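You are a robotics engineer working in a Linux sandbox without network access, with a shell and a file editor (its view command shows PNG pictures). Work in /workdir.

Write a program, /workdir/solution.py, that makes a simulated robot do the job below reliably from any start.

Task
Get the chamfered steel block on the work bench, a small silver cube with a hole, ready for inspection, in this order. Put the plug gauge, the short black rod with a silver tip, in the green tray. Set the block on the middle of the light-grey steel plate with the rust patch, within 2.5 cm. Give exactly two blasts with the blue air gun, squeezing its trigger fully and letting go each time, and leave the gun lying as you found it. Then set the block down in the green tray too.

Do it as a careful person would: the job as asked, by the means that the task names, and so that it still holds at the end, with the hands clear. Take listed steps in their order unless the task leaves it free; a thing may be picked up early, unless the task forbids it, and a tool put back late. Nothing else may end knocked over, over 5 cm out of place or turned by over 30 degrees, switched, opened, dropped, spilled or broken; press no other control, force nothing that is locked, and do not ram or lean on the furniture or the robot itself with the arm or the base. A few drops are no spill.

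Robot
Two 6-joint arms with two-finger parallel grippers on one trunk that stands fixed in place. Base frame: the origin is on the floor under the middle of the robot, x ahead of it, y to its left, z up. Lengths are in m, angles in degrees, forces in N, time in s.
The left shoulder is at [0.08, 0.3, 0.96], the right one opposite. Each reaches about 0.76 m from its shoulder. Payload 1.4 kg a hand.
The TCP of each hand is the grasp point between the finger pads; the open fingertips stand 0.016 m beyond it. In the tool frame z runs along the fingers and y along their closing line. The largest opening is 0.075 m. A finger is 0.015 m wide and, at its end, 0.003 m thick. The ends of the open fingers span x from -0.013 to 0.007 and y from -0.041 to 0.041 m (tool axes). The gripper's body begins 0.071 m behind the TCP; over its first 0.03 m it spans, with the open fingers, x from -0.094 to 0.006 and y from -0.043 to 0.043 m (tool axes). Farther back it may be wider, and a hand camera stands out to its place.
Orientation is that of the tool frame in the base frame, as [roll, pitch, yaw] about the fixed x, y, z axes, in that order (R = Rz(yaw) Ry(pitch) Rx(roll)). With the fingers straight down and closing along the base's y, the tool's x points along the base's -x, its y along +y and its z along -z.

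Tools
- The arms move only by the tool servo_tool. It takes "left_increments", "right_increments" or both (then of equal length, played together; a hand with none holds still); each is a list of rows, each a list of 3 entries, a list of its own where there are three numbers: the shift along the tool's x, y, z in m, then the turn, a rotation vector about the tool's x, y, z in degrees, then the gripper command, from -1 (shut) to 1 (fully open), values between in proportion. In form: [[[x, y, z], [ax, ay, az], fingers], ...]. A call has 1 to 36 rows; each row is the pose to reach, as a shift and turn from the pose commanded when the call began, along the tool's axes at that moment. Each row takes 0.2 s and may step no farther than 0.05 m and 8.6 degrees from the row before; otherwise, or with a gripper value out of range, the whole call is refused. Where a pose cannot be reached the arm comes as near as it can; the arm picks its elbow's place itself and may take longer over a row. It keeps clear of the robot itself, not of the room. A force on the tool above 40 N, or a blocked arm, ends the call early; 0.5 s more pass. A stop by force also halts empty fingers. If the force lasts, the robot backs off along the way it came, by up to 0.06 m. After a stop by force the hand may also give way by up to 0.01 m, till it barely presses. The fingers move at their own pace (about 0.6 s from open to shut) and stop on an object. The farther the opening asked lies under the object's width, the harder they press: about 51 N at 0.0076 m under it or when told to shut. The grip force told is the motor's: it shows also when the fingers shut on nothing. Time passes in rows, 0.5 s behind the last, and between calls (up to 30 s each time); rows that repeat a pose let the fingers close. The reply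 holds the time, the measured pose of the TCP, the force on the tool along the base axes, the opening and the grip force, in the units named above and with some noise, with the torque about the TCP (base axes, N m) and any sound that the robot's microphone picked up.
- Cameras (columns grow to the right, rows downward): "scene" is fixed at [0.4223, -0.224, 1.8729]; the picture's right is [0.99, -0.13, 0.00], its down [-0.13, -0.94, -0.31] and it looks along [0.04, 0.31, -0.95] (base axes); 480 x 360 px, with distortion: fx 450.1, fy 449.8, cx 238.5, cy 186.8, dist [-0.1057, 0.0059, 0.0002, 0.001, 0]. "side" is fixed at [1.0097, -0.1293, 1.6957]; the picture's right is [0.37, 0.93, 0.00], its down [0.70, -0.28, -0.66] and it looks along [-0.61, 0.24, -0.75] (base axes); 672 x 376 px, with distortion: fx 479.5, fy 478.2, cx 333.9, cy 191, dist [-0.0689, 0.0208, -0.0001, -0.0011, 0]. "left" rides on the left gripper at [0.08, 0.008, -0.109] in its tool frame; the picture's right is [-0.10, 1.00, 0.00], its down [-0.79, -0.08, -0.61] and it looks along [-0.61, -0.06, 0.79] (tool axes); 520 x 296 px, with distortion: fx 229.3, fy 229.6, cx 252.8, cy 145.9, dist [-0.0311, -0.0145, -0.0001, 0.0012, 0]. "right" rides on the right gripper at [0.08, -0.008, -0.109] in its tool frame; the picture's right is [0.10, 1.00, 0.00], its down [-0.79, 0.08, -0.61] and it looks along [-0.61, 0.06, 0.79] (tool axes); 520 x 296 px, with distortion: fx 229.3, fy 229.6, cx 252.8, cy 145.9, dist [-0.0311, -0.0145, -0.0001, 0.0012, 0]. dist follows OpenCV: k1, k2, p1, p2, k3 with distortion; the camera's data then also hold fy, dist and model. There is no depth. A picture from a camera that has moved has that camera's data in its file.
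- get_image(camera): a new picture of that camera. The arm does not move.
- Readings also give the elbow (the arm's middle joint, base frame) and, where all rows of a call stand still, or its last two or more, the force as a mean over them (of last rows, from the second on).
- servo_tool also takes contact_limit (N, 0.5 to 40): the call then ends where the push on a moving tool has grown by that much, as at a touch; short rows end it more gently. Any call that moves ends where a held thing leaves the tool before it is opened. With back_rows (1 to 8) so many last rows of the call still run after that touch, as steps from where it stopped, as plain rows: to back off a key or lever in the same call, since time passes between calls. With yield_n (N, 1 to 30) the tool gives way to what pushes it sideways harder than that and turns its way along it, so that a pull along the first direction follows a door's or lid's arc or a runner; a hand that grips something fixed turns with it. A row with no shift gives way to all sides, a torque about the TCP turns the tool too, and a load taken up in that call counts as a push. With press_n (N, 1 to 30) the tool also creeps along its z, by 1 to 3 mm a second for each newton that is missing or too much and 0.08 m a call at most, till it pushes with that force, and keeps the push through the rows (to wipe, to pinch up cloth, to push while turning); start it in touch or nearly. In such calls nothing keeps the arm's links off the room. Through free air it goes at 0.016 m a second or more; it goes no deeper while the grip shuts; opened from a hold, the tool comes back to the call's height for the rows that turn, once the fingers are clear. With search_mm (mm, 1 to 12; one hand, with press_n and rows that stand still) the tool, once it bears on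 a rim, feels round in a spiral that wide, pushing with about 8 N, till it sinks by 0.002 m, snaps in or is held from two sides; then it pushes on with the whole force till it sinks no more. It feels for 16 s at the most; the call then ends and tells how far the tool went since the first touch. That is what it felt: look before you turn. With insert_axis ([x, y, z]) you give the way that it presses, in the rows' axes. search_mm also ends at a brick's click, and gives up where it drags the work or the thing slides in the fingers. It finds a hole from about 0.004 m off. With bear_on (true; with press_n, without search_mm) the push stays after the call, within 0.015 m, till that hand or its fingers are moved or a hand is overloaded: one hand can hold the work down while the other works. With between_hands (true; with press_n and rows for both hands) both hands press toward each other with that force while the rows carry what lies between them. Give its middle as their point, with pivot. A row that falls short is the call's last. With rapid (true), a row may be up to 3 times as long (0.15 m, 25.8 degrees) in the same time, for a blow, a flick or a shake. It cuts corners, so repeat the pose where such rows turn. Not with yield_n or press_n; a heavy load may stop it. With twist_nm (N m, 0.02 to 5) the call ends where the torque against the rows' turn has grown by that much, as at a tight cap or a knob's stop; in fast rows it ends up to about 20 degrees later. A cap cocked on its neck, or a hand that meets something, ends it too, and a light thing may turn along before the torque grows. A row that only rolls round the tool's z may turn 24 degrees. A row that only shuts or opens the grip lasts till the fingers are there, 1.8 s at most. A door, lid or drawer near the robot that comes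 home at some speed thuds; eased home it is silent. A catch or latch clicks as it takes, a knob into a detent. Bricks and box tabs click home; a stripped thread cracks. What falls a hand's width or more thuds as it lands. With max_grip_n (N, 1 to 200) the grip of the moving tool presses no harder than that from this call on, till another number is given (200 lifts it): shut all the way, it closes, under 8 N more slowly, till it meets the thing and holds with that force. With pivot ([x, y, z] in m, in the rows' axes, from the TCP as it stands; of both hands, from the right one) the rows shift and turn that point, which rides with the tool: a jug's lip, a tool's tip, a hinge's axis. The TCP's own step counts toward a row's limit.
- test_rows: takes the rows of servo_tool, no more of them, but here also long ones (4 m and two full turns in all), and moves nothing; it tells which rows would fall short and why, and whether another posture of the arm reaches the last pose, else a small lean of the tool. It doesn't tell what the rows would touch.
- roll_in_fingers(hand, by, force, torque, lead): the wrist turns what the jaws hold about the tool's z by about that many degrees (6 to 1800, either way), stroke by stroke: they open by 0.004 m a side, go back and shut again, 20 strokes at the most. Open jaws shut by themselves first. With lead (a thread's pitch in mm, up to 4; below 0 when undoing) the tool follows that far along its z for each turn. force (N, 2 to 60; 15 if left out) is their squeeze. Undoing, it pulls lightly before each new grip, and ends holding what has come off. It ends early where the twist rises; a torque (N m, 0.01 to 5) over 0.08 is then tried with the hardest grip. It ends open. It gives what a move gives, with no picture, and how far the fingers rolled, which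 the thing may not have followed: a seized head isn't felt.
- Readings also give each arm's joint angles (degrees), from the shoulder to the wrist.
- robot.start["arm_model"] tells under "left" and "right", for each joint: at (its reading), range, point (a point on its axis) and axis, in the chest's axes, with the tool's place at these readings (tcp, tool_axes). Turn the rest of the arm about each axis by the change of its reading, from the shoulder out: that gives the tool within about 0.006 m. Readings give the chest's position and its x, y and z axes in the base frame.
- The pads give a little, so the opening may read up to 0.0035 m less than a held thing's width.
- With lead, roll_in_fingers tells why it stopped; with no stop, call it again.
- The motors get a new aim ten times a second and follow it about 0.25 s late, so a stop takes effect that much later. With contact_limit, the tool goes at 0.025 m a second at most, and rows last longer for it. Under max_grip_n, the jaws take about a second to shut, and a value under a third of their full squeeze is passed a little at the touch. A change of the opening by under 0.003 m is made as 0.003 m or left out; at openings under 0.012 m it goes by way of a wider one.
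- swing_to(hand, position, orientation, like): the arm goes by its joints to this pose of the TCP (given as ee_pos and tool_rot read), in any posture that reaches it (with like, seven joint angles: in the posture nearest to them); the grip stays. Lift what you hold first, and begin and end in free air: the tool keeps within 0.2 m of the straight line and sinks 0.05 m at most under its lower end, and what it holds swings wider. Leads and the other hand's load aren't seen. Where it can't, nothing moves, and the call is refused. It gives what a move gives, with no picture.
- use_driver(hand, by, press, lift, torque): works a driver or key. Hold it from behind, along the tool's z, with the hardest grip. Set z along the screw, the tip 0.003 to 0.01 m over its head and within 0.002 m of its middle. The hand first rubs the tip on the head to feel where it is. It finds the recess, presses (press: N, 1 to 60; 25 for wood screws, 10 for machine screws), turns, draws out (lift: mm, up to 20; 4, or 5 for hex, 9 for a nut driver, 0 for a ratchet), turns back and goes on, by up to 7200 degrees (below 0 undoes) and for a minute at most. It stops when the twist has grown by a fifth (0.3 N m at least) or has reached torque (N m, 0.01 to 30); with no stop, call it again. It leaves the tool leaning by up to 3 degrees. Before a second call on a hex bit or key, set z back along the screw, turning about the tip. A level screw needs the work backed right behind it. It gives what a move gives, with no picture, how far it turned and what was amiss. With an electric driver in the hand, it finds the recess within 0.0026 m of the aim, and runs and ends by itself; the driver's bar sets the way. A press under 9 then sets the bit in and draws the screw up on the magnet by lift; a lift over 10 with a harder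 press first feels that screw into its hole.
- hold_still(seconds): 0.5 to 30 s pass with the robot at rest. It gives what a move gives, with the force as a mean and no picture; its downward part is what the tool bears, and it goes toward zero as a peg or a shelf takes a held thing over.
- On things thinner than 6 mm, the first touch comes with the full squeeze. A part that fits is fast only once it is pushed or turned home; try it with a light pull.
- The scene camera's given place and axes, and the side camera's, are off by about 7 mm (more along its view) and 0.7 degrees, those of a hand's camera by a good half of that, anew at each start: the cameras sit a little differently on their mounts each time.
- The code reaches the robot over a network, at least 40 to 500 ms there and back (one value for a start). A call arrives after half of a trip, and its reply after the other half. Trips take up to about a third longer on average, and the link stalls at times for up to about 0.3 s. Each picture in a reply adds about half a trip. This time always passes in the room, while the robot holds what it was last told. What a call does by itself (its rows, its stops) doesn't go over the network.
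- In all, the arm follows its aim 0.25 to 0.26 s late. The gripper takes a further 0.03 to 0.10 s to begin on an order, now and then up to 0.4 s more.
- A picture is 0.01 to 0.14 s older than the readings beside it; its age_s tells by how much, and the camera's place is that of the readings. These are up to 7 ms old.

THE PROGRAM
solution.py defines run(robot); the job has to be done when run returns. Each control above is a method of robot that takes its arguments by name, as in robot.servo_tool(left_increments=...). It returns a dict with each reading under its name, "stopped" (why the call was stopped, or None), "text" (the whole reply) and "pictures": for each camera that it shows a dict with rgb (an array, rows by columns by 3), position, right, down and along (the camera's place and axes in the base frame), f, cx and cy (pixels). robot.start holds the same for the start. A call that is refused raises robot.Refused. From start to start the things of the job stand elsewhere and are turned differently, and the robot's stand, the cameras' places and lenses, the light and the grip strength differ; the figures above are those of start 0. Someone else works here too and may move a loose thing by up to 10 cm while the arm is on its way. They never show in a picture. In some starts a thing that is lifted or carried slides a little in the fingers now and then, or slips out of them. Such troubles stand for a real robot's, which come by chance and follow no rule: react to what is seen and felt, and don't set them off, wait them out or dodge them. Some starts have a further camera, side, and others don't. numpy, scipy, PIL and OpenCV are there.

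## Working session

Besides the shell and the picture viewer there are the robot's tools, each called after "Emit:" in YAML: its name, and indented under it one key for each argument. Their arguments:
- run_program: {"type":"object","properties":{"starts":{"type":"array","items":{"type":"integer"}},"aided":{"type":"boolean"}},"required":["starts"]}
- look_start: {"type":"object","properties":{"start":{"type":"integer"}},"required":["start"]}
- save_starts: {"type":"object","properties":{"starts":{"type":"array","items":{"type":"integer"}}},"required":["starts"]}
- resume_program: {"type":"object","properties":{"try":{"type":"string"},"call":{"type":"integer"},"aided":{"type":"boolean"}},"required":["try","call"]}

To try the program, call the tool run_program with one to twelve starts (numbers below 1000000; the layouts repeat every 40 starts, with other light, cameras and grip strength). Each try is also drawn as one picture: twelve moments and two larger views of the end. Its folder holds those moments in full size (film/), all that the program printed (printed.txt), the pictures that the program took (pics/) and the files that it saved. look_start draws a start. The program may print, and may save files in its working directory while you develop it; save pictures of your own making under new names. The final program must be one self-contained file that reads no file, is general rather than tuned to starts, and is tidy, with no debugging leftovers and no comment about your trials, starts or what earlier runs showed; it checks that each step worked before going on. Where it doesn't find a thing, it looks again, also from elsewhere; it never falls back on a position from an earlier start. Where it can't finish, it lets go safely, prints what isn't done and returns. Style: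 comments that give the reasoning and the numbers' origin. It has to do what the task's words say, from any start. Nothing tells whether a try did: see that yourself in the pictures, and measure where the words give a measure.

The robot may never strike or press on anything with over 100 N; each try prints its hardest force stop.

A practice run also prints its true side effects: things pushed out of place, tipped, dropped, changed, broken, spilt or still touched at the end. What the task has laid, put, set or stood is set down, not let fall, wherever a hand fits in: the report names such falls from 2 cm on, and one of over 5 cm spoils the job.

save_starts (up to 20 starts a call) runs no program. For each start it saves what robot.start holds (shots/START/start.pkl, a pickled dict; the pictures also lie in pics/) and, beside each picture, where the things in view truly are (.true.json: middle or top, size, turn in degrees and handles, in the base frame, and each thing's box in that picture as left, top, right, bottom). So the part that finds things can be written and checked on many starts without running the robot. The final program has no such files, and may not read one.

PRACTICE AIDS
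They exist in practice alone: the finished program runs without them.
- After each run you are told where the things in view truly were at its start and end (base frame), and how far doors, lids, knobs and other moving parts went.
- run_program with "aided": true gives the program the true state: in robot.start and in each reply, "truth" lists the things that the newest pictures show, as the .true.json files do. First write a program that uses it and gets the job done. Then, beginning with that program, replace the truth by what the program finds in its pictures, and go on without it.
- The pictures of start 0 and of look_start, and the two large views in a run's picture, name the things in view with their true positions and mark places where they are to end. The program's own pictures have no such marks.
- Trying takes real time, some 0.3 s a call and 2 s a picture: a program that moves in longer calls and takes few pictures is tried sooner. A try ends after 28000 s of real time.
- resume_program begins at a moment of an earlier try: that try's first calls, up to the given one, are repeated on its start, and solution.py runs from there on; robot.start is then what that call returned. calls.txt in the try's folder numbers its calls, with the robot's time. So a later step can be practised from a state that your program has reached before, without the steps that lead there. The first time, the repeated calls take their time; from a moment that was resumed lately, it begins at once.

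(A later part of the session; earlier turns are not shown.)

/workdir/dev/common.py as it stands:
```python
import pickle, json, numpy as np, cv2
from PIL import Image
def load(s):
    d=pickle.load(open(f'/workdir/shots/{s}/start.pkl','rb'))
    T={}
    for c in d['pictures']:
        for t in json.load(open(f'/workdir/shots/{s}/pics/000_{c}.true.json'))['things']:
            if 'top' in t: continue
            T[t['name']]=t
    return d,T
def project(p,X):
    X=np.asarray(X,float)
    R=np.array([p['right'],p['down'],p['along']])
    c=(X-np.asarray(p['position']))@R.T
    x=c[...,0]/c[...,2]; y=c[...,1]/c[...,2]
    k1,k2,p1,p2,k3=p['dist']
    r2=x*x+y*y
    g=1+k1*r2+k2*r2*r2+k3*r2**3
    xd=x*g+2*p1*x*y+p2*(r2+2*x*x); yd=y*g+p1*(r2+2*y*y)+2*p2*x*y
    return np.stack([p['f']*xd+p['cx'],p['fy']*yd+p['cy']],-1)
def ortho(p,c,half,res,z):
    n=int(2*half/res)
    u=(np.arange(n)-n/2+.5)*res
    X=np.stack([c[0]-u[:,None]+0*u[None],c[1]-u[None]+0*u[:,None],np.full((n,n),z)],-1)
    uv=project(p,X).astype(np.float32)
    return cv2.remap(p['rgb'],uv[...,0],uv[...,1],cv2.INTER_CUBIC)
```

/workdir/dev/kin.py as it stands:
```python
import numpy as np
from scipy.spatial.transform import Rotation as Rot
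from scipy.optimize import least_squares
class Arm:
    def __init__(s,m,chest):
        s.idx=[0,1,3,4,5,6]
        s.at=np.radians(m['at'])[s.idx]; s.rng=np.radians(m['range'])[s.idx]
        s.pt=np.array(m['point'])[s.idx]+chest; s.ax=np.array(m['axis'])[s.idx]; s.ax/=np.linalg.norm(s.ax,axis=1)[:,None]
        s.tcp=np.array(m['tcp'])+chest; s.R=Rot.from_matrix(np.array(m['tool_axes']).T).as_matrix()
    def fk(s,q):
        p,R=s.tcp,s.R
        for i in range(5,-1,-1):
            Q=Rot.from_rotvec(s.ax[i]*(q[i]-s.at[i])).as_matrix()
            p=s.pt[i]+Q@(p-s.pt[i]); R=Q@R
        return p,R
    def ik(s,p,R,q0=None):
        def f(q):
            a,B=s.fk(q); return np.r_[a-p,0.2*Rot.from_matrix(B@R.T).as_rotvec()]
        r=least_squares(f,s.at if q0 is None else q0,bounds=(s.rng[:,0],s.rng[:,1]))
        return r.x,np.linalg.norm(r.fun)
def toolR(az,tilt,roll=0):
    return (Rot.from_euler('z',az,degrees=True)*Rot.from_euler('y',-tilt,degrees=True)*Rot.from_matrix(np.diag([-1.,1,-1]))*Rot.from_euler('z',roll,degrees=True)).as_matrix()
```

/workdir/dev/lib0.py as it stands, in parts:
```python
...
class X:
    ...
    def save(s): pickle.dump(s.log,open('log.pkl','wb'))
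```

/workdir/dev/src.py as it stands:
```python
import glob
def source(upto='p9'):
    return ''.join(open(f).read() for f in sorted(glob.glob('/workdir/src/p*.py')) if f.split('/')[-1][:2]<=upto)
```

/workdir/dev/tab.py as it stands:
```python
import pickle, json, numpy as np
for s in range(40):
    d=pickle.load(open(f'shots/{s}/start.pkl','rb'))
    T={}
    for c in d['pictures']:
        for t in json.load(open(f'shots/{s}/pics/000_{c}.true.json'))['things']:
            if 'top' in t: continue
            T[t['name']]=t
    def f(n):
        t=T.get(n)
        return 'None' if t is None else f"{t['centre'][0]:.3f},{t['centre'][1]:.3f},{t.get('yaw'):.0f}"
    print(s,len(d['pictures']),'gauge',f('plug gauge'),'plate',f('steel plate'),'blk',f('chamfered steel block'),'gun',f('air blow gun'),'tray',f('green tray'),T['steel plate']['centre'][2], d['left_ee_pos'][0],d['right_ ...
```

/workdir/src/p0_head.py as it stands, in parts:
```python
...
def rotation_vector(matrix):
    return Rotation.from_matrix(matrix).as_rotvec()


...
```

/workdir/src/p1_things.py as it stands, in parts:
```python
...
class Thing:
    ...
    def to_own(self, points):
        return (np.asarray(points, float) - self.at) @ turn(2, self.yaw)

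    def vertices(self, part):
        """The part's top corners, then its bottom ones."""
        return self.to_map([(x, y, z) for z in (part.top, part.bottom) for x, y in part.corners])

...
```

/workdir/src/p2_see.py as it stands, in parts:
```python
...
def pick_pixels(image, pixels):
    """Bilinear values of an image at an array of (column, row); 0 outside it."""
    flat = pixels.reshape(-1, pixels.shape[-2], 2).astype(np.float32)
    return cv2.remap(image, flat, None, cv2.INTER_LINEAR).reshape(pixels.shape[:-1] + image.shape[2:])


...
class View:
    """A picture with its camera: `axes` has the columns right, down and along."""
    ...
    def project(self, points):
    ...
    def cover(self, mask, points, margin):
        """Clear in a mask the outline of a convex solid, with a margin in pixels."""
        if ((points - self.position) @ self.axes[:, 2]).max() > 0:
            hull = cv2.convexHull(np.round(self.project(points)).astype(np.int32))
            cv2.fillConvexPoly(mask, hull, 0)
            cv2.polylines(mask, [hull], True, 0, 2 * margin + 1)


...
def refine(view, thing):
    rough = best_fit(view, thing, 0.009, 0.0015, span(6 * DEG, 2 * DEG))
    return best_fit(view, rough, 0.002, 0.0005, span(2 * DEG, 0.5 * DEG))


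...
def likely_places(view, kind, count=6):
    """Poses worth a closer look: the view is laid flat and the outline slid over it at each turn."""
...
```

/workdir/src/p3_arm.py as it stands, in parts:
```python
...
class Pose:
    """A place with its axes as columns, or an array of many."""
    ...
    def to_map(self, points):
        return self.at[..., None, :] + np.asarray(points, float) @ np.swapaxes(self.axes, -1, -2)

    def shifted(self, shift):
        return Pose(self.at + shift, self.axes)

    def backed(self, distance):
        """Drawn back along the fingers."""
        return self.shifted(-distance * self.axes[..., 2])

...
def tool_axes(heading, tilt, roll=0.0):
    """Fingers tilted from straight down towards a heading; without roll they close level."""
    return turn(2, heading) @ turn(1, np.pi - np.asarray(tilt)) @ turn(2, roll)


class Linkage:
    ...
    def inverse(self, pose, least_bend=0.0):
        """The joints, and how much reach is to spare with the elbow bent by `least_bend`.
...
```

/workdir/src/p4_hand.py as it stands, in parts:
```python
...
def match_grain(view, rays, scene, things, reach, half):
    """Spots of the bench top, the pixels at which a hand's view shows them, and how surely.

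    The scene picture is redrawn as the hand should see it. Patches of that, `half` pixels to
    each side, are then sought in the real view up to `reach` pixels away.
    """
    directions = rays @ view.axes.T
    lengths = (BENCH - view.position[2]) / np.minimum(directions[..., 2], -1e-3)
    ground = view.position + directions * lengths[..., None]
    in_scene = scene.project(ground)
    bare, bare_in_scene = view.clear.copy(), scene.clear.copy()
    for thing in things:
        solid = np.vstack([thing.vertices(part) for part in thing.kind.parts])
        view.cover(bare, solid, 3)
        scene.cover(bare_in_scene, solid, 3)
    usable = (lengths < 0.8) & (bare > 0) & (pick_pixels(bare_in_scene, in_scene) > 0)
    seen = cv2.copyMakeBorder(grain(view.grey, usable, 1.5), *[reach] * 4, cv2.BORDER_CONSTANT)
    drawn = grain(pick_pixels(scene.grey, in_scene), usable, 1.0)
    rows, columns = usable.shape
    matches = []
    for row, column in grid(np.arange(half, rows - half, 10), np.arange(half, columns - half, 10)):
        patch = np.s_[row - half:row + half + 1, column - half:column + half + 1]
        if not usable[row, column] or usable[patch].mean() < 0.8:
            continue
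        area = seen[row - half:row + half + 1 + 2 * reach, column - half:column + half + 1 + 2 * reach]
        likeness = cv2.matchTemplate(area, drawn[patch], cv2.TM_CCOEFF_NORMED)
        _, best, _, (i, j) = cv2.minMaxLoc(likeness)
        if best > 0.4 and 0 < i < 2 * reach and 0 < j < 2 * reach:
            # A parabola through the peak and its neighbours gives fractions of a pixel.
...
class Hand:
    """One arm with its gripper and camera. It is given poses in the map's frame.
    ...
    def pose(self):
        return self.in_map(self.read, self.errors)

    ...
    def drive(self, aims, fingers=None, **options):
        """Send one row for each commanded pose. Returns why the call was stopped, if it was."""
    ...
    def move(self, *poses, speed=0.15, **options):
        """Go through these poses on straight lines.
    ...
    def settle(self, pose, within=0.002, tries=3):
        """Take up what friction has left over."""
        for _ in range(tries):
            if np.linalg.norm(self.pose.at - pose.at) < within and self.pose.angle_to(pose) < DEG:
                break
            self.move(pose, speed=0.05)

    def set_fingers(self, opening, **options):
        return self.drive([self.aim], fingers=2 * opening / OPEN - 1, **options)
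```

```bash
cd /workdir/dev; python3 r3.py
```

```text
0 right mount [[79.2, -8.5, -109.1], [76.9, -9.3, -110.1], [79.9, -8.5, -109.6], [79.6, -8.6, -109.1]] fk-read [0.3 0.6 0.7] [0.12 0.17 0.11] 252.8 145.9
[-0.8  1.2 -1.   2.3 -1.8 -4.3] [-11.1  -1.    5.6   8.   -1.5  -6.7] [-0.2 -0.1 -0. ]
[[ 1.2 -1.4  0.8  0.5  0.4 -0.  -0.4 -0.2  1.4  0.3 -1.2 -0.8 -1.6  0.7]
 [ 0.7  0.9 -0.8 -0.7 -0.6 -0.7 -0.3  1.1 -1.7  0.3  0.6  1.1  0.9 -1. ]
 [-0.5 -2.5 -1.9 -0.1 -0.2 -0.4  0.  -0.8  1.8  1.3  0.7  1.1  2.  -0.7]
 [-0.  -0.2  0.1 -0.1  0.1  0.3 -0.1  0.1  0.1 -0.1 -0.  -0.1 -0.   0.2]
 [ 0.5  1.1  0.1  0.1 -0.1  0.  -0.1 -0.1  0.   0.1 -0.1 -0.2 -0.   0.1]
 [ 0.2  0.2  0.1  0.  -0.1 -0.  -0.3  0.1 -0.3 -0.1  0.   0.2  0.  -0.1]]
0 left mount [[79.6, 7.5, -109.3], [78.8, 7.2, -109.5], [79.9, 7.1, -110.1], [80.4, 7.7, -109.6]] fk-read [0.4 0.6 0.6] [0.07 0.16 0.1 ] 252.8 145.9
[ 0.3  1.  -1.3 -4.1 -1.1  0.7] [-34.6   9.8   5.7  -0.5  -2.3   3. ] [-0.6 -0.   0. ]
[[ 1.  -2.7  0.4  1.   1.8 -0.7  0.3 -0.4 -1.4 -0.9  0.1 -0.1  0.   0.8]
 [-3.   0.8  0.2 -3.1 -1.1  0.9  1.1  1.4 -0.5  0.5 -0.3 -0.3  1.1 -0.5]
 [-1.3 -7.7 -0.   0.4  3.7 -0.6  0.3  0.4  0.1  0.2  1.8 -0.5  0.2 -0.7]
 [ 0.5  0.7  0.1  0.1 -0.7 -0.1 -0.1 -0.1 -0.2 -0.1  0.  -0.1 -0.1  0.1]
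 [ 0.4  2.8  0.3 -0.1 -0.9  0.2 -0.   0.1 -0.   0.2 -0.1 -0.  -0.  -0.4]
 [-0.2 -0.1 -0.  -0.1  0.   0.1  0.   0.   0.   0.1 -0.2 -0.   0.  -0. ]]
29 right mount [[80.8, -7.6, -109.8], [79.7, -6.8, -109.3], [80.8, -7.6, -109.6], [80.6, -7.1, -109.4]] fk-read [0.4 0.6 0.8] [0.09 0.11 0.07] 252.8 145.9
[-0.8  0.8 -1.3  3.3  0.6 -2. ] [ 4.5  7.4 -2.5  4.4  3.2  1.5] [-0.6  0.1 -0.1]
[[ 0.5 -0.5 -1.6  0.6 -0.7 -0.1 -0.4 -0.6  0.4  1.2 -0.6 -0.3  0.2  4.2]
 [ 0.8 -0.2  2.1 -0.9 -1.2 -0.9 -0.4  1.2 -1.3 -1.7  0.8  1.4  0.5 -0.1]
 [-2.4 -2.   1.6 -1.1 -0.3 -0.6  0.4 -1.4  0.9  0.4 -1.1  1.2  1.6 10.5]
 [-0.  -0.3 -0.3  0.1  0.1 -0.1  0.   0.1 -0.   0.   0.1 -0.2 -0.   0.7]
 [ 0.4  0.3  0.3 -0.1  0.1 -0.1  0.  -0.1 -0.  -0.1  0.  -0.2  0.  -2.5]
 [ 0.2 -0.1 -0.  -0.2 -0.  -0.2  0.1  0.2 -0.2 -0.1  0.1  0.3  0.1 -0.2]]
29 left mount [[80.0, 8.0, -109.9], [80.1, 8.4, -109.5], [80.1, 7.8, -109.9], [80.0, 8.3, -109.7]] fk-read [0.3 0.5 0.7] [0.07 0.1  0.1 ] 252.8 145.9
[ 1.1  1.4 -1.8 -0.5  0.1 -1. ] [-2.8  8.9  2.6 -0.4 -7.4  0.3] [-0.5 -0.3  0.1]
[[ 0.3  0.2 -0.4 -1.6 -0.   1.   2.6 -0.2  0.  -0.3 -1.1  1.2 -0.6 -0.2]
 [-3.2 -0.4  2.2 -2.9  0.9 -1.7  2.9  1.1  0.7 -2.   0.6  1.4 -0.1 -2. ]
 [-1.2 -0.3  1.3 -0.7 -0.7 -1.8  2.2  0.4  1.   0.  -0.4 -0.1  2.8 -0.9]
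 [ 0.5  0.1 -0.1  0.2 -0.3 -0.2  0.2 -0.2 -0.3 -0.  -0.1 -0.1  0.2  0.1]
 [ 0.1  0.   0.2 -0.   0.1 -0.1  0.2  0.1  0.1 -0.   0.   0.   0.  -0. ]
 [ 0.  -0.1 -0.1 -0.  -0.2  0.3 -0.2 -0.2  0.3 -0.   0.3  0.1  0.1 -0.1]]
```

```bash
cd /workdir/dev; cat > sheet.py <<'E'
import sys
from common import *
ims=[]
for s in map(int,sys.argv[1:]):
    d,T=load(s); c=np.array(T['steel plate']['centre'][:2])+[.06,-.03]
    im=ortho(d['pictures']['side' if s<0 else 'scene'],c,.27,.0015,.915).copy(); cv2.putText(im,str(s),(5,20),0,.7,(255,255,0),2); ims.append(im)
while len(ims)%4: ims.append(ims[0]*0)
Image.fromarray(np.vstack([np.hstack(ims[i:i+4]) for i in range(0,len(ims),4)])).save('o.png')
E
python3 sheet.py 38 26 10 29 30 24 17 21 36 25 15 4; cd ..; python3 dev/tab.py | awk '{print $1,$2,$6,$8,$10,$12}' | column -t
```

```text
bash: column: command not found
```

View /workdir/dev/o.png

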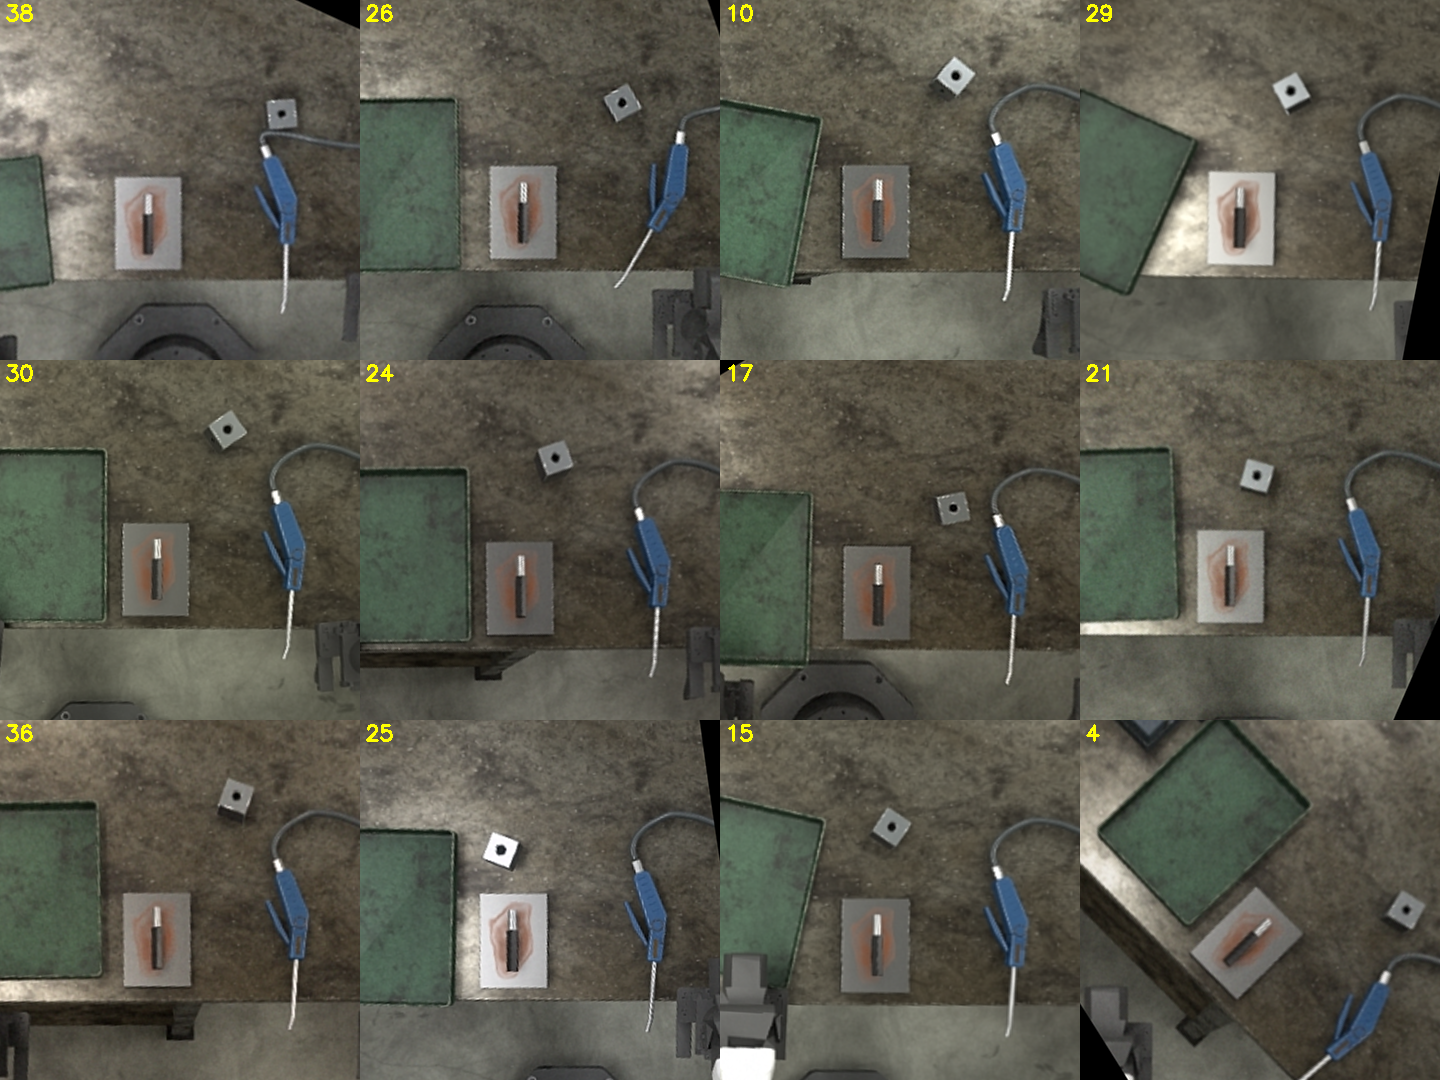

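```bash
cd /workdir; python3 - <<'E'
p='/workdir/src/p4_hand.py'; s=open(p).read()
old=s[s.index("    directions = rays @ view.axes.T"):s.index("    seen = cv2.copyMakeBorder")]
new='''    directions = rays @ view.axes.T
    per_drop = 1 / np.maximum(-directions[..., 2], 1e-3)
    ground = view.position + directions * (per_drop * (view.position[2] - BENCH))[..., None]
    bare, bare_in_scene = view.clear.copy(), scene.clear.copy()
    for thing in things:
        if thing.kind is TRAY:  # its stained floor serves as well as the bench
            inside = (abs(thing.to_own(ground)[..., :2]) < TRAY_INSIDE).all(-1)
            ground -= directions * (inside * per_drop * (TRAY_FLOOR - BENCH))[..., None]
        for part in thing.kind.solids:
            view.cover(bare, thing.vertices(part), 3)
            scene.cover(bare_in_scene, thing.vertices(part), 2)
    in_scene = scene.project(ground)
    near = np.linalg.norm(ground - view.position, axis=2) < 0.8
    usable = near & (bare > 0) & (pick_pixels(bare_in_scene, in_scene) > 0)
'''
s=s.replace(old,new); open(p,'w').write(s)
E
cd dev; python3 t_reg.py 29 12 | cut -c1-100 | grep left
cat > build.py <<'E'
import sys
from src import source
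open('/workdir/solution.py','w').write(source(sys.argv[2] if len(sys.argv)>2 else 'p4')+open(sys.argv[1]).read() if len(sys.argv)>1 else source())
E
cat > exp1.py <<'E'
import pickle
np.set_printoptions(suppress=True,linewidth=200)
def P(h,tag=''):
    p=h.pose
    print(tag,'t',h.reply['t'],'at',(p.at*1000).round(1),'tilt %.1f'%(np.arccos(-p.axes[2,2])/DEG),'lead',((h.aim.at-h.read.at)*1000).round(1),(rotation_vector(h.aim.axes@h.read.axes.T)/DEG).round(1),'F',h.reply[h.side+'_wrist_force'],'op',h.opening,h.reply['stopped'],'OUT' if 'out of reach' in h.reply['text'] else '')
def polar(h,heading,radius,z,tilt,roll=0):
    return Pose(np.array([*(h.linkage.base[:2]+radius*np.array([np.cos(heading),np.sin(heading)])),z]),tool_axes(heading,tilt*DEG,roll*DEG))
def setup(robot):
    H={s:Hand(robot,s) for s in('left','right')}
    for s,h in H.items():
        h.move(h.pose.shifted(UP*.1),polar(h,(20 if s=='left' else -20)*DEG,.29,1.05,15))
    scene=View(robot.get_image(camera='scene')['pictures']['scene'])
    T={k:max([refine(scene,c) for c in likely_places(scene,k)],key=lambda t:t.score) for k in (BLOCK,PLATE,TRAY,GUN)}
    return H,scene,T
def bearing(h,at): d=at-h.linkage.base; return np.arctan2(d[1],d[0]),np.hypot(*d[:2])
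def look(h,scene,T):
    b=h.pose; h.count=0; v,ok=h.look(scene,list(T.values())); print('look',ok,h.count,((h.pose.at-b.at)*1000).round(1),h.mount_shift*1000); P(h); return v
def touch(h,n,d=-.003*UP):
    for k in range(n):
        st=h.drive([h.aim.shifted(d)]*2); P(h,' s')
        if st or abs((h.aim.at-h.read.at)[2])>.022: break
def run(robot):
    H,scene,T=setup(robot); h=H['right']
    az,r=bearing(h,T[BLOCK].at); print(az/DEG,r,T[BLOCK].at,T[BLOCK].yaw/DEG)
    h.move(polar(h,az,.5,1.04,35)); P(h); look(h,scene,T)
    a=19*DEG
    h.move(polar(h,a,.56,.99,42)); P(h); look(h,scene,T)
    print('finger touch')
    g=polar(h,a,.6,.93,42); h.move(g); P(h); h.settle(g); P(h); look(h,scene,T); touch(h,12); look(h,scene,T)
    h.move(polar(h,a,.58,.98,42)); P(h)
    print('camera touch')
    g=polar(h,a,.67,.985,65); h.move(g); P(h); h.settle(g); P(h); look(h,scene,T); touch(h,16)
    h.move(polar(h,a,.66,1.01,65)); P(h); look(h,scene,T)
    print('drag')
    h.set_fingers(0)
    g=polar(h,az,r-.016,.975,78,100)
    h.move(g.backed(.05).shifted(UP*.03)); P(h); look(h,scene,T)
    print(h.linkage.inverse(g.shifted(-.035*UP)))
    h.move(g); h.settle(g); P(h); look(h,scene,T)
    g=g.shifted(-.022*UP); h.move(g,speed=.04); P(h); touch(h,8)
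    robot.get_image(camera='side')
    d=np.array([-.1,-.015,0]); a0=h.aim
    for k in range(4):
        a0=h.aim; h.drive([a0.shifted(d*j/16) for j in range(1,5)]); P(h,'drag')
        robot.get_image(camera='side')
    h.move(h.pose.shifted(UP*.06)); P(h)
E
python3 build.py exp1.py
```

```text
29 left True 97 tilt 19 z 1.085 chg [5.2 5.  3. ] 2.43 mount [-1. -7.  1.] [-1. -7.  1.] 1.88 0.7
29 left True 213 tilt 25 z 1.065 chg [-2.1 -2.6 -1.9] 0.17 mount [-1. -7.  1.] [-1. -7.  1.] 1.37 0.
29 left True 124 tilt 26 z 1.052 chg [-0.6 -0.1 -0.7] 0.08 mount [-1. -7.  1.] [-1. -7.  1.] 1.78 0.
29 left True 101 tilt 25 z 1.047 chg [ 0.4  1.  -0.4] 0.22 mount [-1. -7.  1.] [-1. -7.  1.] 1.54 0.
29 left True 141 tilt 34 z 1.007 chg [-0.8 -1.7 -0.1] 0.18 mount [-1. -7.  1.] [-2. -7.  4.] 1.85 0.
29 left True 87 tilt 40 z 1.003 chg [ 0.3  0.4 -0.3] 0.1 mount [-1. -7.  1.] [-1. -7.  2.] 1.77 0.6
29 left True 110 tilt 45 z 1.011 chg [-1.  -1.4  0.5] 0.22 mount [-1. -7.  1.] [-1. -7.  2.] 1.58 0.
29 left True 78 tilt 50 z 0.992 chg [ 0.8  1.  -1. ] 0.08 mount [-1. -7.  1.] [-1. -7.  2.] 1.76 0.4
29 left True 134 tilt 35 z 1.014 chg [-0.1  0.4  1. ] 0.18 mount [-1. -7.  1.] [-1. -7.  1.] 1.89 0.
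29 left True 92 tilt 54 z 1.034 chg [ 0.2 -1.8 -0.6] 0.45 mount [-1. -7.  1.] [-1. -7.  2.] 1.84 0.5
29 left True 400 tilt 55 z 1.012 chg [ 1.8  2.3 -0.5] 0.53 mount [-1. -7.  1.] [ 0. -6. -4.] 0.95 0.
29 left True 373 tilt 71 z 0.986 chg [ 0.3 -2.7 -1.1] 0.55 mount [-1. -7.  1.] [-7. -2.  6.] 1.05 0.
29 left True 72 tilt 54 z 1.025 chg [-0.5  4.2 -0.6] 0.51 mount [-1. -7.  1.] [-1. -7.  2.] 1.74 0.4
29 left True 255 tilt 53 z 0.997 chg [-0.5 -3.2 -1.2] 0.75 mount [-1. -7.  1.] [-1. -7.  0.] 1.46 0.
29 left True 180 tilt 30 z 1.080 chg [0.5 1.8 3.7] 0.77 mount [-1. -7.  1.] [-2. -7.  4.] 1.48 0.7
12 left True 88 tilt 18 z 1.080 chg [ 2.7 -3.5 -2.8] 1.06 mount [ 5. -2. -8.] [ 5. -2. -8.] 1.81 0.5
12 left True 176 tilt 25 z 1.064 chg [-2.8  0.9  2.1] 0.55 mount [ 5. -2. -7.] [ 5. -2. -7.] 1.6 0.6
12 left True 121 tilt 23 z 1.046 chg [ 0.3 -0.1  0. ] 0.32 mount [ 5. -2. -7.] [ 5. -2. -7.] 1.84 0.
12 left True 105 tilt 25 z 1.047 chg [-0.6  0.8  0.1] 0.36 mount [ 5. -2. -7.] [  6.  -2. -10.] 1.62
12 left True 163 tilt 32 z 1.009 chg [-0.4 -2.2 -1.1] 0.13 mount [ 5. -2. -7.] [ 4. -2. -5.] 1.75 0.
12 left True 135 tilt 37 z 0.999 chg [ 0.4  0.3 -1. ] 0.09 mount [ 5. -2. -7.] [ 5. -2. -9.] 1.83 0.
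12 left True 159 tilt 43 z 1.009 chg [-0.9 -1.5  0.5] 0.29 mount [ 5. -2. -7.] [ 5. -2. -8.] 1.62 0.
12 left True 161 tilt 47 z 0.983 chg [-0.   0.8 -0.2] 0.05 mount [ 5. -2. -7.] [ 5. -2. -9.] 1.73 0.
12 left True 162 tilt 33 z 1.012 chg [1.2 2.1 0.8] 0.34 mount [ 5. -2. -7.] [ 5. -2. -7.] 1.78 0.7
12 left True 213 tilt 51 z 1.022 chg [-1.3 -3.1 -2. ] 0.59 mount [ 5. -2. -7.] [ 5. -2. -8.] 1.84 0.
12 left True 405 tilt 52 z 0.996 chg [1.7 1.5 0. ] 0.19 mount [ 5. -2. -8.] [ 5. -1. -9.] 1.15 0.9
12 left True 421 tilt 66 z 0.968 chg [ 0.3 -2.  -0.6] 0.5 mount [ 5. -2. -8.] [-1.  2. -2.] 1.13 0.9
12 left True 107 tilt 51 z 1.021 chg [ 1.   2.6 -0.1] 0.41 mount [ 5. -2. -8.] [ 5. -2. -9.] 1.67 0.
12 left True 367 tilt 51 z 0.988 chg [-1.3 -0.5 -1.2] 0.54 mount [ 5. -2. -8.] [  5.  -2. -10.] 1.42
12 left True 144 tilt 27 z 1.077 chg [2.8 2.  1.7] 0.62 mount [ 5. -2. -8.] [ 5. -2. -8.] 1.69 0.6
```

Emit:
run_program:
  starts: [29]

```text
start 29: the program ran to its end; ended at 102 s after 77 calls; force stops 0; side effects: bench gun was pushed out of place; picture: runs/007_start29/film.png
truly, at the start (base frame, m): plug gauge middle [0.61, 0.0, 0.925], turned 180.0 degrees; green tray middle [0.647, 0.209, 0.914], turned -23.0 degrees; chamfered steel block middle [0.798, -0.074, 0.918], turned -151.0 degrees; steel plate middle [0.61, 0.0, 0.908], turned -90.0 degrees; blue air gun trigger middle [0.636, -0.18, 0.91], turned to -0.0 degrees (shut 0.0, open 14.0); green tray top [0.647, 0.209, 0.902], turned -24.0 degrees; steel slug middle [0.571, 0.48, 0.908], turned 180.0 degrees; steel slug middle [0.59, 0.461, 0.908], turned 180.0 degrees; air blow gun middle [0.603, -0.195, 0.911], turned -4.0 degrees; scrap tin middle [0.59, 0.48, 0.93], turned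 -180.0 degrees; steel slug middle [0.59, 0.499, 0.908], turned -180.0 degrees; steel slug middle [0.609, 0.48, 0.908], turned 180.0 degrees; wire brush middle [0.68, 0.66, 0.92], turned -100.0 degrees; vice jaw middle [0.838, 0.36, 0.943], slid to 0.0 (shut -0.03, open 0.052)
truly, at the end (base frame, m): plug gauge middle [0.61, 0.0, 0.925], turned 180.0 degrees; green tray middle [0.647, 0.209, 0.914], turned -23.0 degrees; chamfered steel block middle [0.798, -0.074, 0.918], turned -151.0 degrees; steel plate middle [0.61, 0.0, 0.908], turned -90.0 degrees; blue air gun trigger middle [0.555, -0.207, 0.91], turned to -0.0 degrees (shut 0.0, open 14.0); green tray top [0.647, 0.209, 0.902], turned -24.0 degrees; air blow gun middle [0.519, -0.214, 0.911], turned -17.0 degrees; steel slug middle [0.571, 0.48, 0.908], turned 180.0 degrees; scrap tin middle [0.59, 0.48, 0.93], turned -180.0 degrees; steel slug middle [0.59, 0.461, 0.908], turned 180.0 degrees; steel slug middle [0.59, 0.499, 0.908], turned -180.0 degrees; steel slug middle [0.609, 0.48, 0.908], turned 180.0 degrees; wire brush middle [0.68, 0.66, 0.92], turned -100.0 degrees
truly, parts that move: blue air gun trigger turns from 0 (shut) to 14 (open) degrees: -0 at the start, -0 to -0 on the way, -0 at the end; vice jaw slides from -30 (shut) to 52 (open) mm: 0 at the start, 0 to 0 on the way, 0 at the end
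0.2] F [0.5, 0.2, 2.1] op 0.075 None 
 s t 70.5 at [693.8 -81.3 941.5] tilt 64.9 lead [ 0.7 -1.1 -8.7] [-0.1  0.4  0.2] F [0.8, 0.2, 1.2] op 0.075 None 
 s t 71.6 at [693.8 -81.4 939.9] tilt 65.0 lead [  0.7  -1.  -10.1] [-0.1  0.5  0.2] F [0.5, 1.0, 3.2] op 0.075 None 
 t 72.8 at [683.1 -85.1 988.8] tilt 63.7 lead [ 1.1 -1.4 11.2] [ 0.4 -0.7  0.2] F [1.5, 1.0, -1.5] op 0.075 None 
look True 96 [-0.   0.2 -0.6] [3. 3. 5.]
 t 74.1 at [683.1 -84.9 988.2] tilt 63.7 lead [ 1.1 -1.4 11.1] [ 0.4 -0.7  0.2] F [1.1, 0.6, -2.6] op 0.075 None 
drag
 t 80.3 at [ 736.5  -97.7 1035.4] tilt 79.5 lead [ 1.8 -1.  -8.7] [ 0.2  0.8 -0.5] F [-3.1, -0.2, 2.4] op 0.0 None 
look True 344 [ 1.1 -0.3  4.2] [3. 3. 5.]
 t 81.5 at [ 737.5  -98.  1039.6] tilt 80.1 lead [ 1.8 -0.7 -8.7] [ 0.3  0.8 -0.4] F [-0.5, 0.4, 0.6] op 0.0 None 
(array([ 0.21763688,  1.28393878,  0.49465521,  0.00219006, -0.07174223,  1.73005316]), np.float64(0.015713347307897307))
 t 84.6 at [784.1 -83.1 974.2] tilt 78.0 lead [ 0.7  2.5 -6.4] [-0.2  0.8  0.2] F [-17.7, -3.8, 0.6] op 0.0 None 
look True 368 [ 0.1 -2.8  0.9] [3. 3. 5.]
 t 85.8 at [784.2 -85.9 975. ] tilt 78.1 lead [ 0.6  2.  -8.1] [-0.2  0.8  0.3] F [-9.1, -3.3, 0.7] op 0.0 None 
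 t 88.2 at [784.1 -83.9 957.6] tilt 77.7 lead [ -0.3   2.3 -12.7] [-0.3  0.5  0.4] F [8.0, 1.4, -0.2] op 0.0 None 
 s t 89.2 at [783.8 -84.1 954.5] tilt 77.6 lead [ -0.1   2.5 -12.6] [-0.2  0.4  0.3] F [0.4, -0.5, 3.0] op 0.0 None 
 s t 90.3 at [784.1 -84.2 954.4] tilt 77.9 lead [ -0.3   2.6 -15.5] [-0.3  0.7  0.3] F [-5.3, -2.0, 2.3] op 0.0 None 
 s t 91.3 at [784.4 -83.9 954.8] tilt 78.4 lead [ -0.5   2.3 -18.9] [-0.4  1.2  0.3] F [-0.4, 0.0, 1.9] op 0.0 None 
 s t 92.4 at [784.7 -84.  954.5] tilt 78.7 lead [ -0.8   2.4 -21.6] [-0.5  1.6  0.3] F [-3.0, -2.1, 3.9] op 0.0 None 
 s t 93.5 at [785.4 -83.6 955. ] tilt 79.2 lead [ -1.4   2.  -25.1] [-0.5  2.1  0.3] F [-4.6, -0.8, 2.1] op 0.0 None 
drag t 95.1 at [763.5 -87.9 957.4] tilt 81.4 lead [ -4.4   3.  -27.4] [-0.6  4.3  0.3] F [13.1, 2.6, 0.4] op 0.0 None 
drag t 96.8 at [738.4 -90.3 956.9] tilt 81.5 lead [ -4.4   1.9 -26.7] [-0.6  4.4  0.1] F [10.1, 1.4, 1.2] op 0.0 None 
drag t 98.5 at [714.4 -94.5 956.6] tilt 81.5 lead [ -5.6   2.7 -26.2] [-0.5  4.4  0. ] F [8.0, 1.3, 0.5] op 0.0 None 
drag t 100.2 at [689.9 -98.1 956.5] tilt 81.5 lead [ -6.3   2.8 -25.9] [-0.4  4.4  0.1] F [5.9, 0.9, 1.7] op 0.0 None 
 t 101.5 at [682.3 -97.6 975.6] tilt 75.5 lead [-0.1  2.1 15.2] [ 0.9 -1.4 -0.1] F [4.3, 0.9, -3.6] op 0.0 None
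```

```bash
cd /workdir; head -n 48 runs/007_start29/printed.txt | cut -c1-150; ls runs/007_start29/pics | grep png
```

```text
16.672196437086612 0.7710119324627835 [ 0.7985 -0.079   0.9   ] 28.545454545454543
 t 22.2 at [ 535.4 -160.5 1044.8] tilt 35.9 lead [ 2.4  2.2 -3.6] [-0.2  0.4  0.5] F [-9.2, -3.4, -5.0] op 0.075 None 
look True 134 [-1.8 -5.7 -5.1] [3. 3. 4.]
 t 23.4 at [ 533.6 -166.2 1039.7] tilt 33.4 lead [ 2.2  1.9 -4.1] [-0.1  0.5  0.5] F [-5.8, -1.9, -3.9] op 0.075 None 
 t 25.4 at [ 591.5 -121.4  988.7] tilt 41.2 lead [ 0.   5.5 -2.7] [ 0.5 -0.2  0.1] F [-9.6, -4.6, -4.1] op 0.075 None 
look True 170 [ 0.5 -1.5  0.6] [3. 3. 5.]
 t 26.7 at [ 592.  -123.   989.4] tilt 41.1 lead [ 0.   5.4 -2.8] [ 0.5 -0.2  0.1] F [-6.7, -1.9, -2.3] op 0.075 None 
finger touch
 t 28.7 at [ 625.9 -103.3  929.2] tilt 42.0 lead [ 1.4  3.8 -2. ] [ 0.5 -0.2 -0.2] F [-6.8, -2.4, 0.9] op 0.075 None 
 t 31.4 at [ 627.4 -101.9  931.1] tilt 42.1 lead [-1.2 -1.4 -5.7] [-0.2  0.6 -0. ] F [1.3, 0.2, -0.1] op 0.075 None 
look True 222 [ 1.4  0.  -0.3] [3. 3. 5.]
 t 32.8 at [ 628.8 -101.9  930.8] tilt 42.1 lead [-1.7 -0.1 -5.6] [-0.2  0.6  0.1] F [-0.3, -1.0, 1.5] op 0.075 None 
 s t 34.8 at [ 628.1 -102.1  928.5] tilt 41.9 lead [-1.   0.1 -6.3] [-0.1  0.5  0.1] F [2.0, 0.6, 1.0] op 0.075 None 
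 s t 35.8 at [ 626.9 -102.   923. ] tilt 41.5 lead [ 0.1 -0.  -3.7] [0.  0.1 0. ] F [3.1, 0.0, 1.4] op 0.075 None 
 s t 36.9 at [ 626.4 -101.8  920.1] tilt 41.5 lead [ 0.5 -0.2 -3.8] [0.  0.1 0. ] F [1.4, -0.1, 1.2] op 0.075 None 
 s t 38.0 at [ 627.8 -101.5  920.8] tilt 41.9 lead [-0.9 -0.5 -7.5] [-0.1  0.5  0. ] F [-0.2, 0.0, 1.8] op 0.075 None 
 s t 39.0 at [ 627.7 -101.8  917.4] tilt 41.8 lead [-0.8 -0.3 -7.1] [-0.1  0.4  0. ] F [2.1, 0.7, 2.3] op 0.075 None 
 s t 40.1 at [ 628.1 -101.9  917.2] tilt 42.0 lead [ -1.2  -0.2 -10. ] [-0.2  0.5  0.1] F [4.4, 1.6, 5.1] op 0.075 None 
 s t 41.1 at [ 628.  -101.9  917. ] tilt 42.2 lead [ -1.1  -0.2 -12.8] [-0.2  0.7  0.1] F [3.0, 0.6, 5.2] op 0.0748 None 
 s t 42.2 at [ 629.8 -101.7  916.8] tilt 42.7 lead [ -2.9  -0.4 -15.7] [-0.5  1.2 -0. ] F [5.1, 1.9, 5.9] op 0.0748 None 
 s t 43.2 at [ 629.8 -101.5  916.4] tilt 42.7 lead [ -2.9  -0.6 -18.3] [-0.5  1.2 -0. ] F [5.3, 1.6, 6.8] op 0.0748 None 
 s t 44.3 at [ 629.4 -101.4  915.8] tilt 43.2 lead [ -2.5  -0.7 -20.8] [-0.7  1.6 -0.1] F [-0.4, 0.3, 5.1] op 0.0748 None 
 s t 45.3 at [ 629.6 -101.4  915.8] tilt 43.3 lead [ -2.7  -0.7 -23.8] [-0.7  1.7 -0.1] F [1.6, -0.2, 7.4] op 0.0748 None 
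look True 209 [0.1 0.4 1.2] [3. 3. 5.]
 t 46.6 at [ 629.7 -100.9  917. ] tilt 43.4 lead [ -2.6  -0.7 -23.8] [-0.7  1.7 -0.1] F [2.9, 0.3, 7.1] op 0.0748 None 
 t 49.0 at [ 606.7 -109.3  946.1] tilt 39.2 lead [-1.5 -3.  10.5] [ 0.1 -0.9 -0.2] F [-0.3, -0.3, -3.0] op 0.075 None 
camera touch
 t 50.8 at [ 689.   -83.4 1002.1] tilt 66.3 lead [ 3.2 -1.5 -6.8] [-0.3  0.3 -0.2] F [-5.1, -1.1, 0.4] op 0.075 None 
 t 52.7 at [695.  -82.2 985.4] tilt 65.1 lead [ 1.2 -1.4 -4. ] [-0.1  0.2  0.1] F [-1.4, -0.1, -0.4] op 0.075 None 
look True 88 [-0.9  1.4 -3.8] [3. 3. 5.]
 t 54.0 at [694.1 -80.8 981.6] tilt 64.7 lead [ 1.1 -1.4 -3.8] [-0.1  0.2  0.1] F [-5.6, -1.4, -0.2] op 0.075 None 
 s t 55.7 at [694.  -80.8 981.1] tilt 64.7 lead [ 1.2 -1.4 -6.3] [-0.1  0.2  0.1] F [-6.0, -2.3, -1.6] op 0.075 None 
 s t 56.7 at [694.8 -80.6 980. ] tilt 64.9 lead [ 0.4 -1.6 -8.2] [-0.1  0.4  0.1] F [0.3, 0.7, 1.6] op 0.075 None 
 s t 57.8 at [694.6 -80.5 977.4] tilt 64.8 lead [ 0.6 -1.7 -8.6] [-0.1  0.3  0.1] F [0.4, 0.2, 2.1] op 0.075 None 
 s t 58.9 at [694.2 -80.8 974. ] tilt 64.8 lead [ 0.9 -1.4 -8.2] [-0.1  0.3  0.1] F [0.8, 0.4, 1.4] op 0.075 None 
 s t 59.9 at [693.6 -80.9 968.3] tilt 64.6 lead [ 1.4 -1.3 -5.5] [-0.   0.1  0.1] F [-0.5, 0.6, 1.3] op 0.075 None 
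 s t 61.0 at [693.7 -81.  966.3] tilt 64.7 lead [ 1.2 -1.2 -6.5] [-0.1  0.2  0.1] F [0.4, 0.7, 1.8] op 0.075 None 
 s t 62.0 at [693.8 -81.  965.1] tilt 64.8 lead [ 1.1 -1.3 -8.3] [-0.1  0.3  0.1] F [1.1, 1.0, 1.8] op 0.075 None 
 s t 63.1 at [694.  -81.1 963.1] tilt 64.9 lead [ 0.9 -1.2 -9.3] [-0.1  0.4  0.2] F [-0.8, 1.6, 1.1] op 0.075 None 
 s t 64.2 at [694.  -81.2 960.2] tilt 64.9 lead [ 0.8 -1.1 -9.4] [-0.1  0.4  0.2] F [0.0, 0.5, 2.1] op 0.075 None 
 s t 65.2 at [694.2 -81.2 957.9] tilt 65.0 lead [  0.6  -1.1 -10.1] [-0.2  0.5  0.1] F [0.4, -0.1, 2.3] op 0.075 None 
 s t 66.3 at [694.4 -81.1 954.4] tilt 64.9 lead [ 0.3 -1.2 -9.6] [-0.1  0.4  0.2] F [0.4, 0.1, 1.3] op 0.075 None 
 s t 67.3 at [694.1 -81.2 950.3] tilt 64.8 lead [ 0.6 -1.1 -8.5] [-0.1  0.3  0.2] F [-0.1, -0.4, 2.4] op 0.075 None 
 s t 68.4 at [694.1 -81.2 947.9] tilt 65.0 lead [ 0.5 -1.2 -9.1] [-0.1  0.5  0.2] F [0.2, 0.5, 1.3] op 0.075 None 
 s t 69.5 at [694.1 -81.5 944.5] tilt 64.9 lead [ 0.5 -0.9 -8.7] [-0.1  0.4  0.2] F [0.5, 0.2, 2.1] op 0.075 None 
 s t 70.5 at [693.8 -81.3 941.5] tilt 64.9 lead [ 0.7 -1.1 -8.7] [-0.1  0.4  0.2] F [0.8, 0.2, 1.2] op 0.075 None 
 s t 71.6 at [693.8 -81.4 939.9] tilt 65.0 lead [  0.7  -1.  -10.1] [-0.1  0.5  0.2] F [0.5, 1.0, 3.2] op 0.075 None 
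 t 72.8 at [683.1 -85.1 988.8] tilt 63.7 lead [ 1.1 -1.4 11.2] [ 0.4 -0.7  0.2] F [1.5, 1.0, -1.5] op 0.075 None 
000_left.png
000_right.png
000_scene.png
000_side.png
004_scene.png
008_right.png
011_right.png
018_right.png
034_right.png
041_right.png
064_right.png
069_right.png
074_right.png
082_side.png
084_side.png
087_side.png
089_side.png
091_side.png
```

View /workdir/runs/007_start29/film.png

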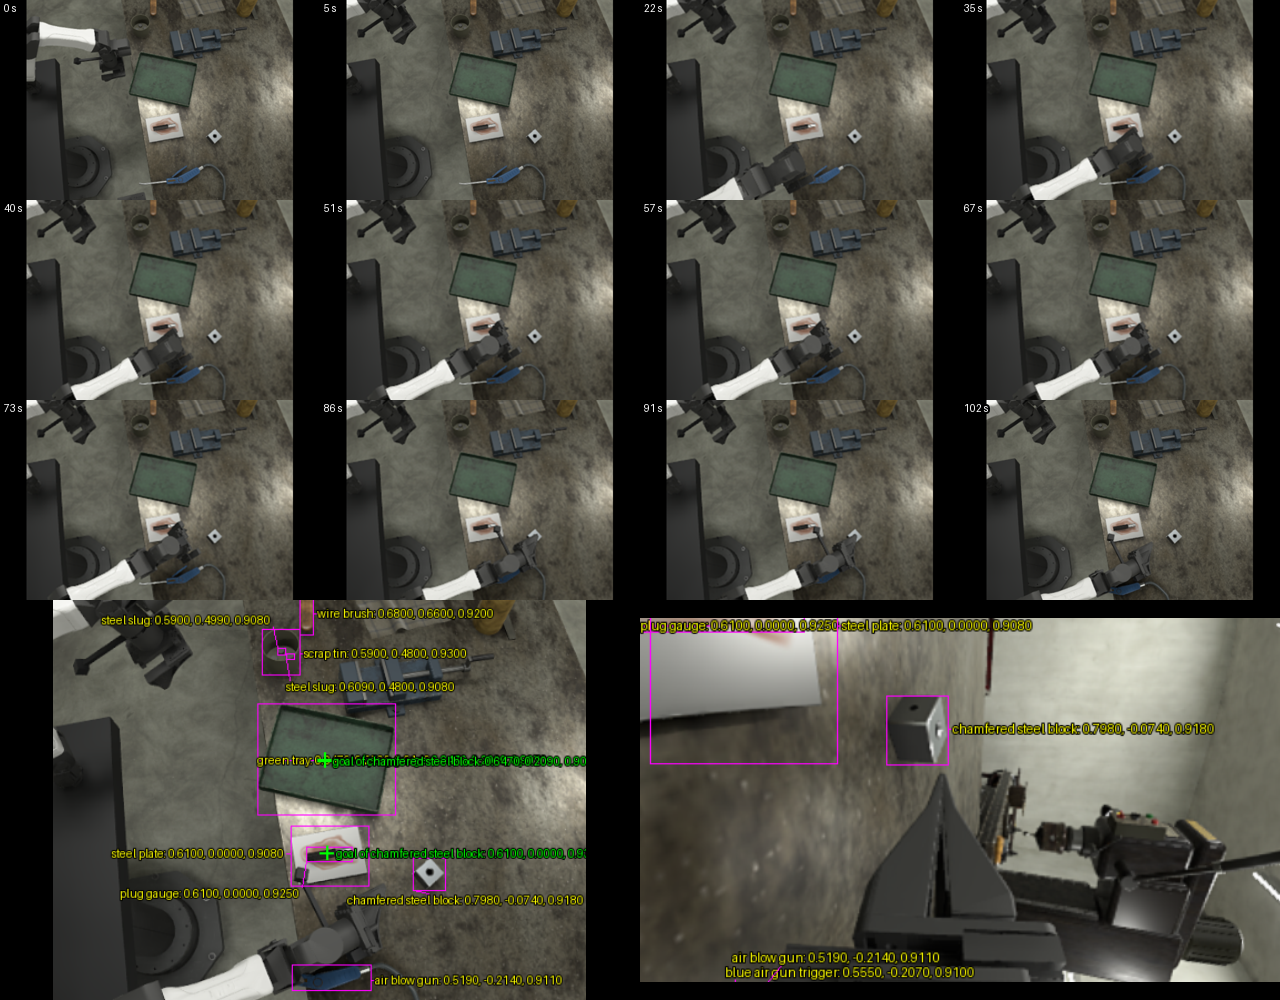

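```bash
cd /workdir/dev; python3 - <<'E'
s=open('exp1.py').read()
open('exp_lib.py','w').write(s[:s.index('def run(robot)')])
E
cat > exp2.py <<'E'
def run(robot):
    H,scene,T=setup(robot); h=H['right']
    az,r=bearing(h,T[BLOCK].at)
    h.move(polar(h,az,.5,1.04,35)); look(h,scene,T)
    a=19*DEG
    h.move(polar(h,a,.56,.99,42)); look(h,scene,T)
    for tilt,z,rad in ((75,.978,.69),(62,.945,.67)):
        print('camera touch',tilt)
        g=polar(h,a,rad,z,tilt); h.move(g.shifted(UP*.035)); look(h,scene,T); h.move(g,speed=.05); look(h,scene,T)
        for k in range(14):
            st=h.drive([h.aim.shifted(-.004*UP)]*2); p=h.pose
            print('  tcp z %.1f tilt %.1f cam %.1f lead %.1f'%(p.at[2]*1000,np.arccos(-p.axes[2,2])/DEG,p.to_map([h.mount.at])[0,2]*1000,(h.aim.at-h.read.at)[2]*1000),(rotation_vector(h.aim.axes@h.read.axes.T)/DEG).round(1),h.reply['right_wrist_force'])
            if st or abs((h.aim.at-h.read.at)[2])>.02: break
        robot.get_image(camera='side'); robot.get_image(camera='right')
        h.move(g.shifted(UP*.04))
E
cat exp_lib.py exp2.py > e.py; python3 build.py e.py
```

```text
(no output)
```

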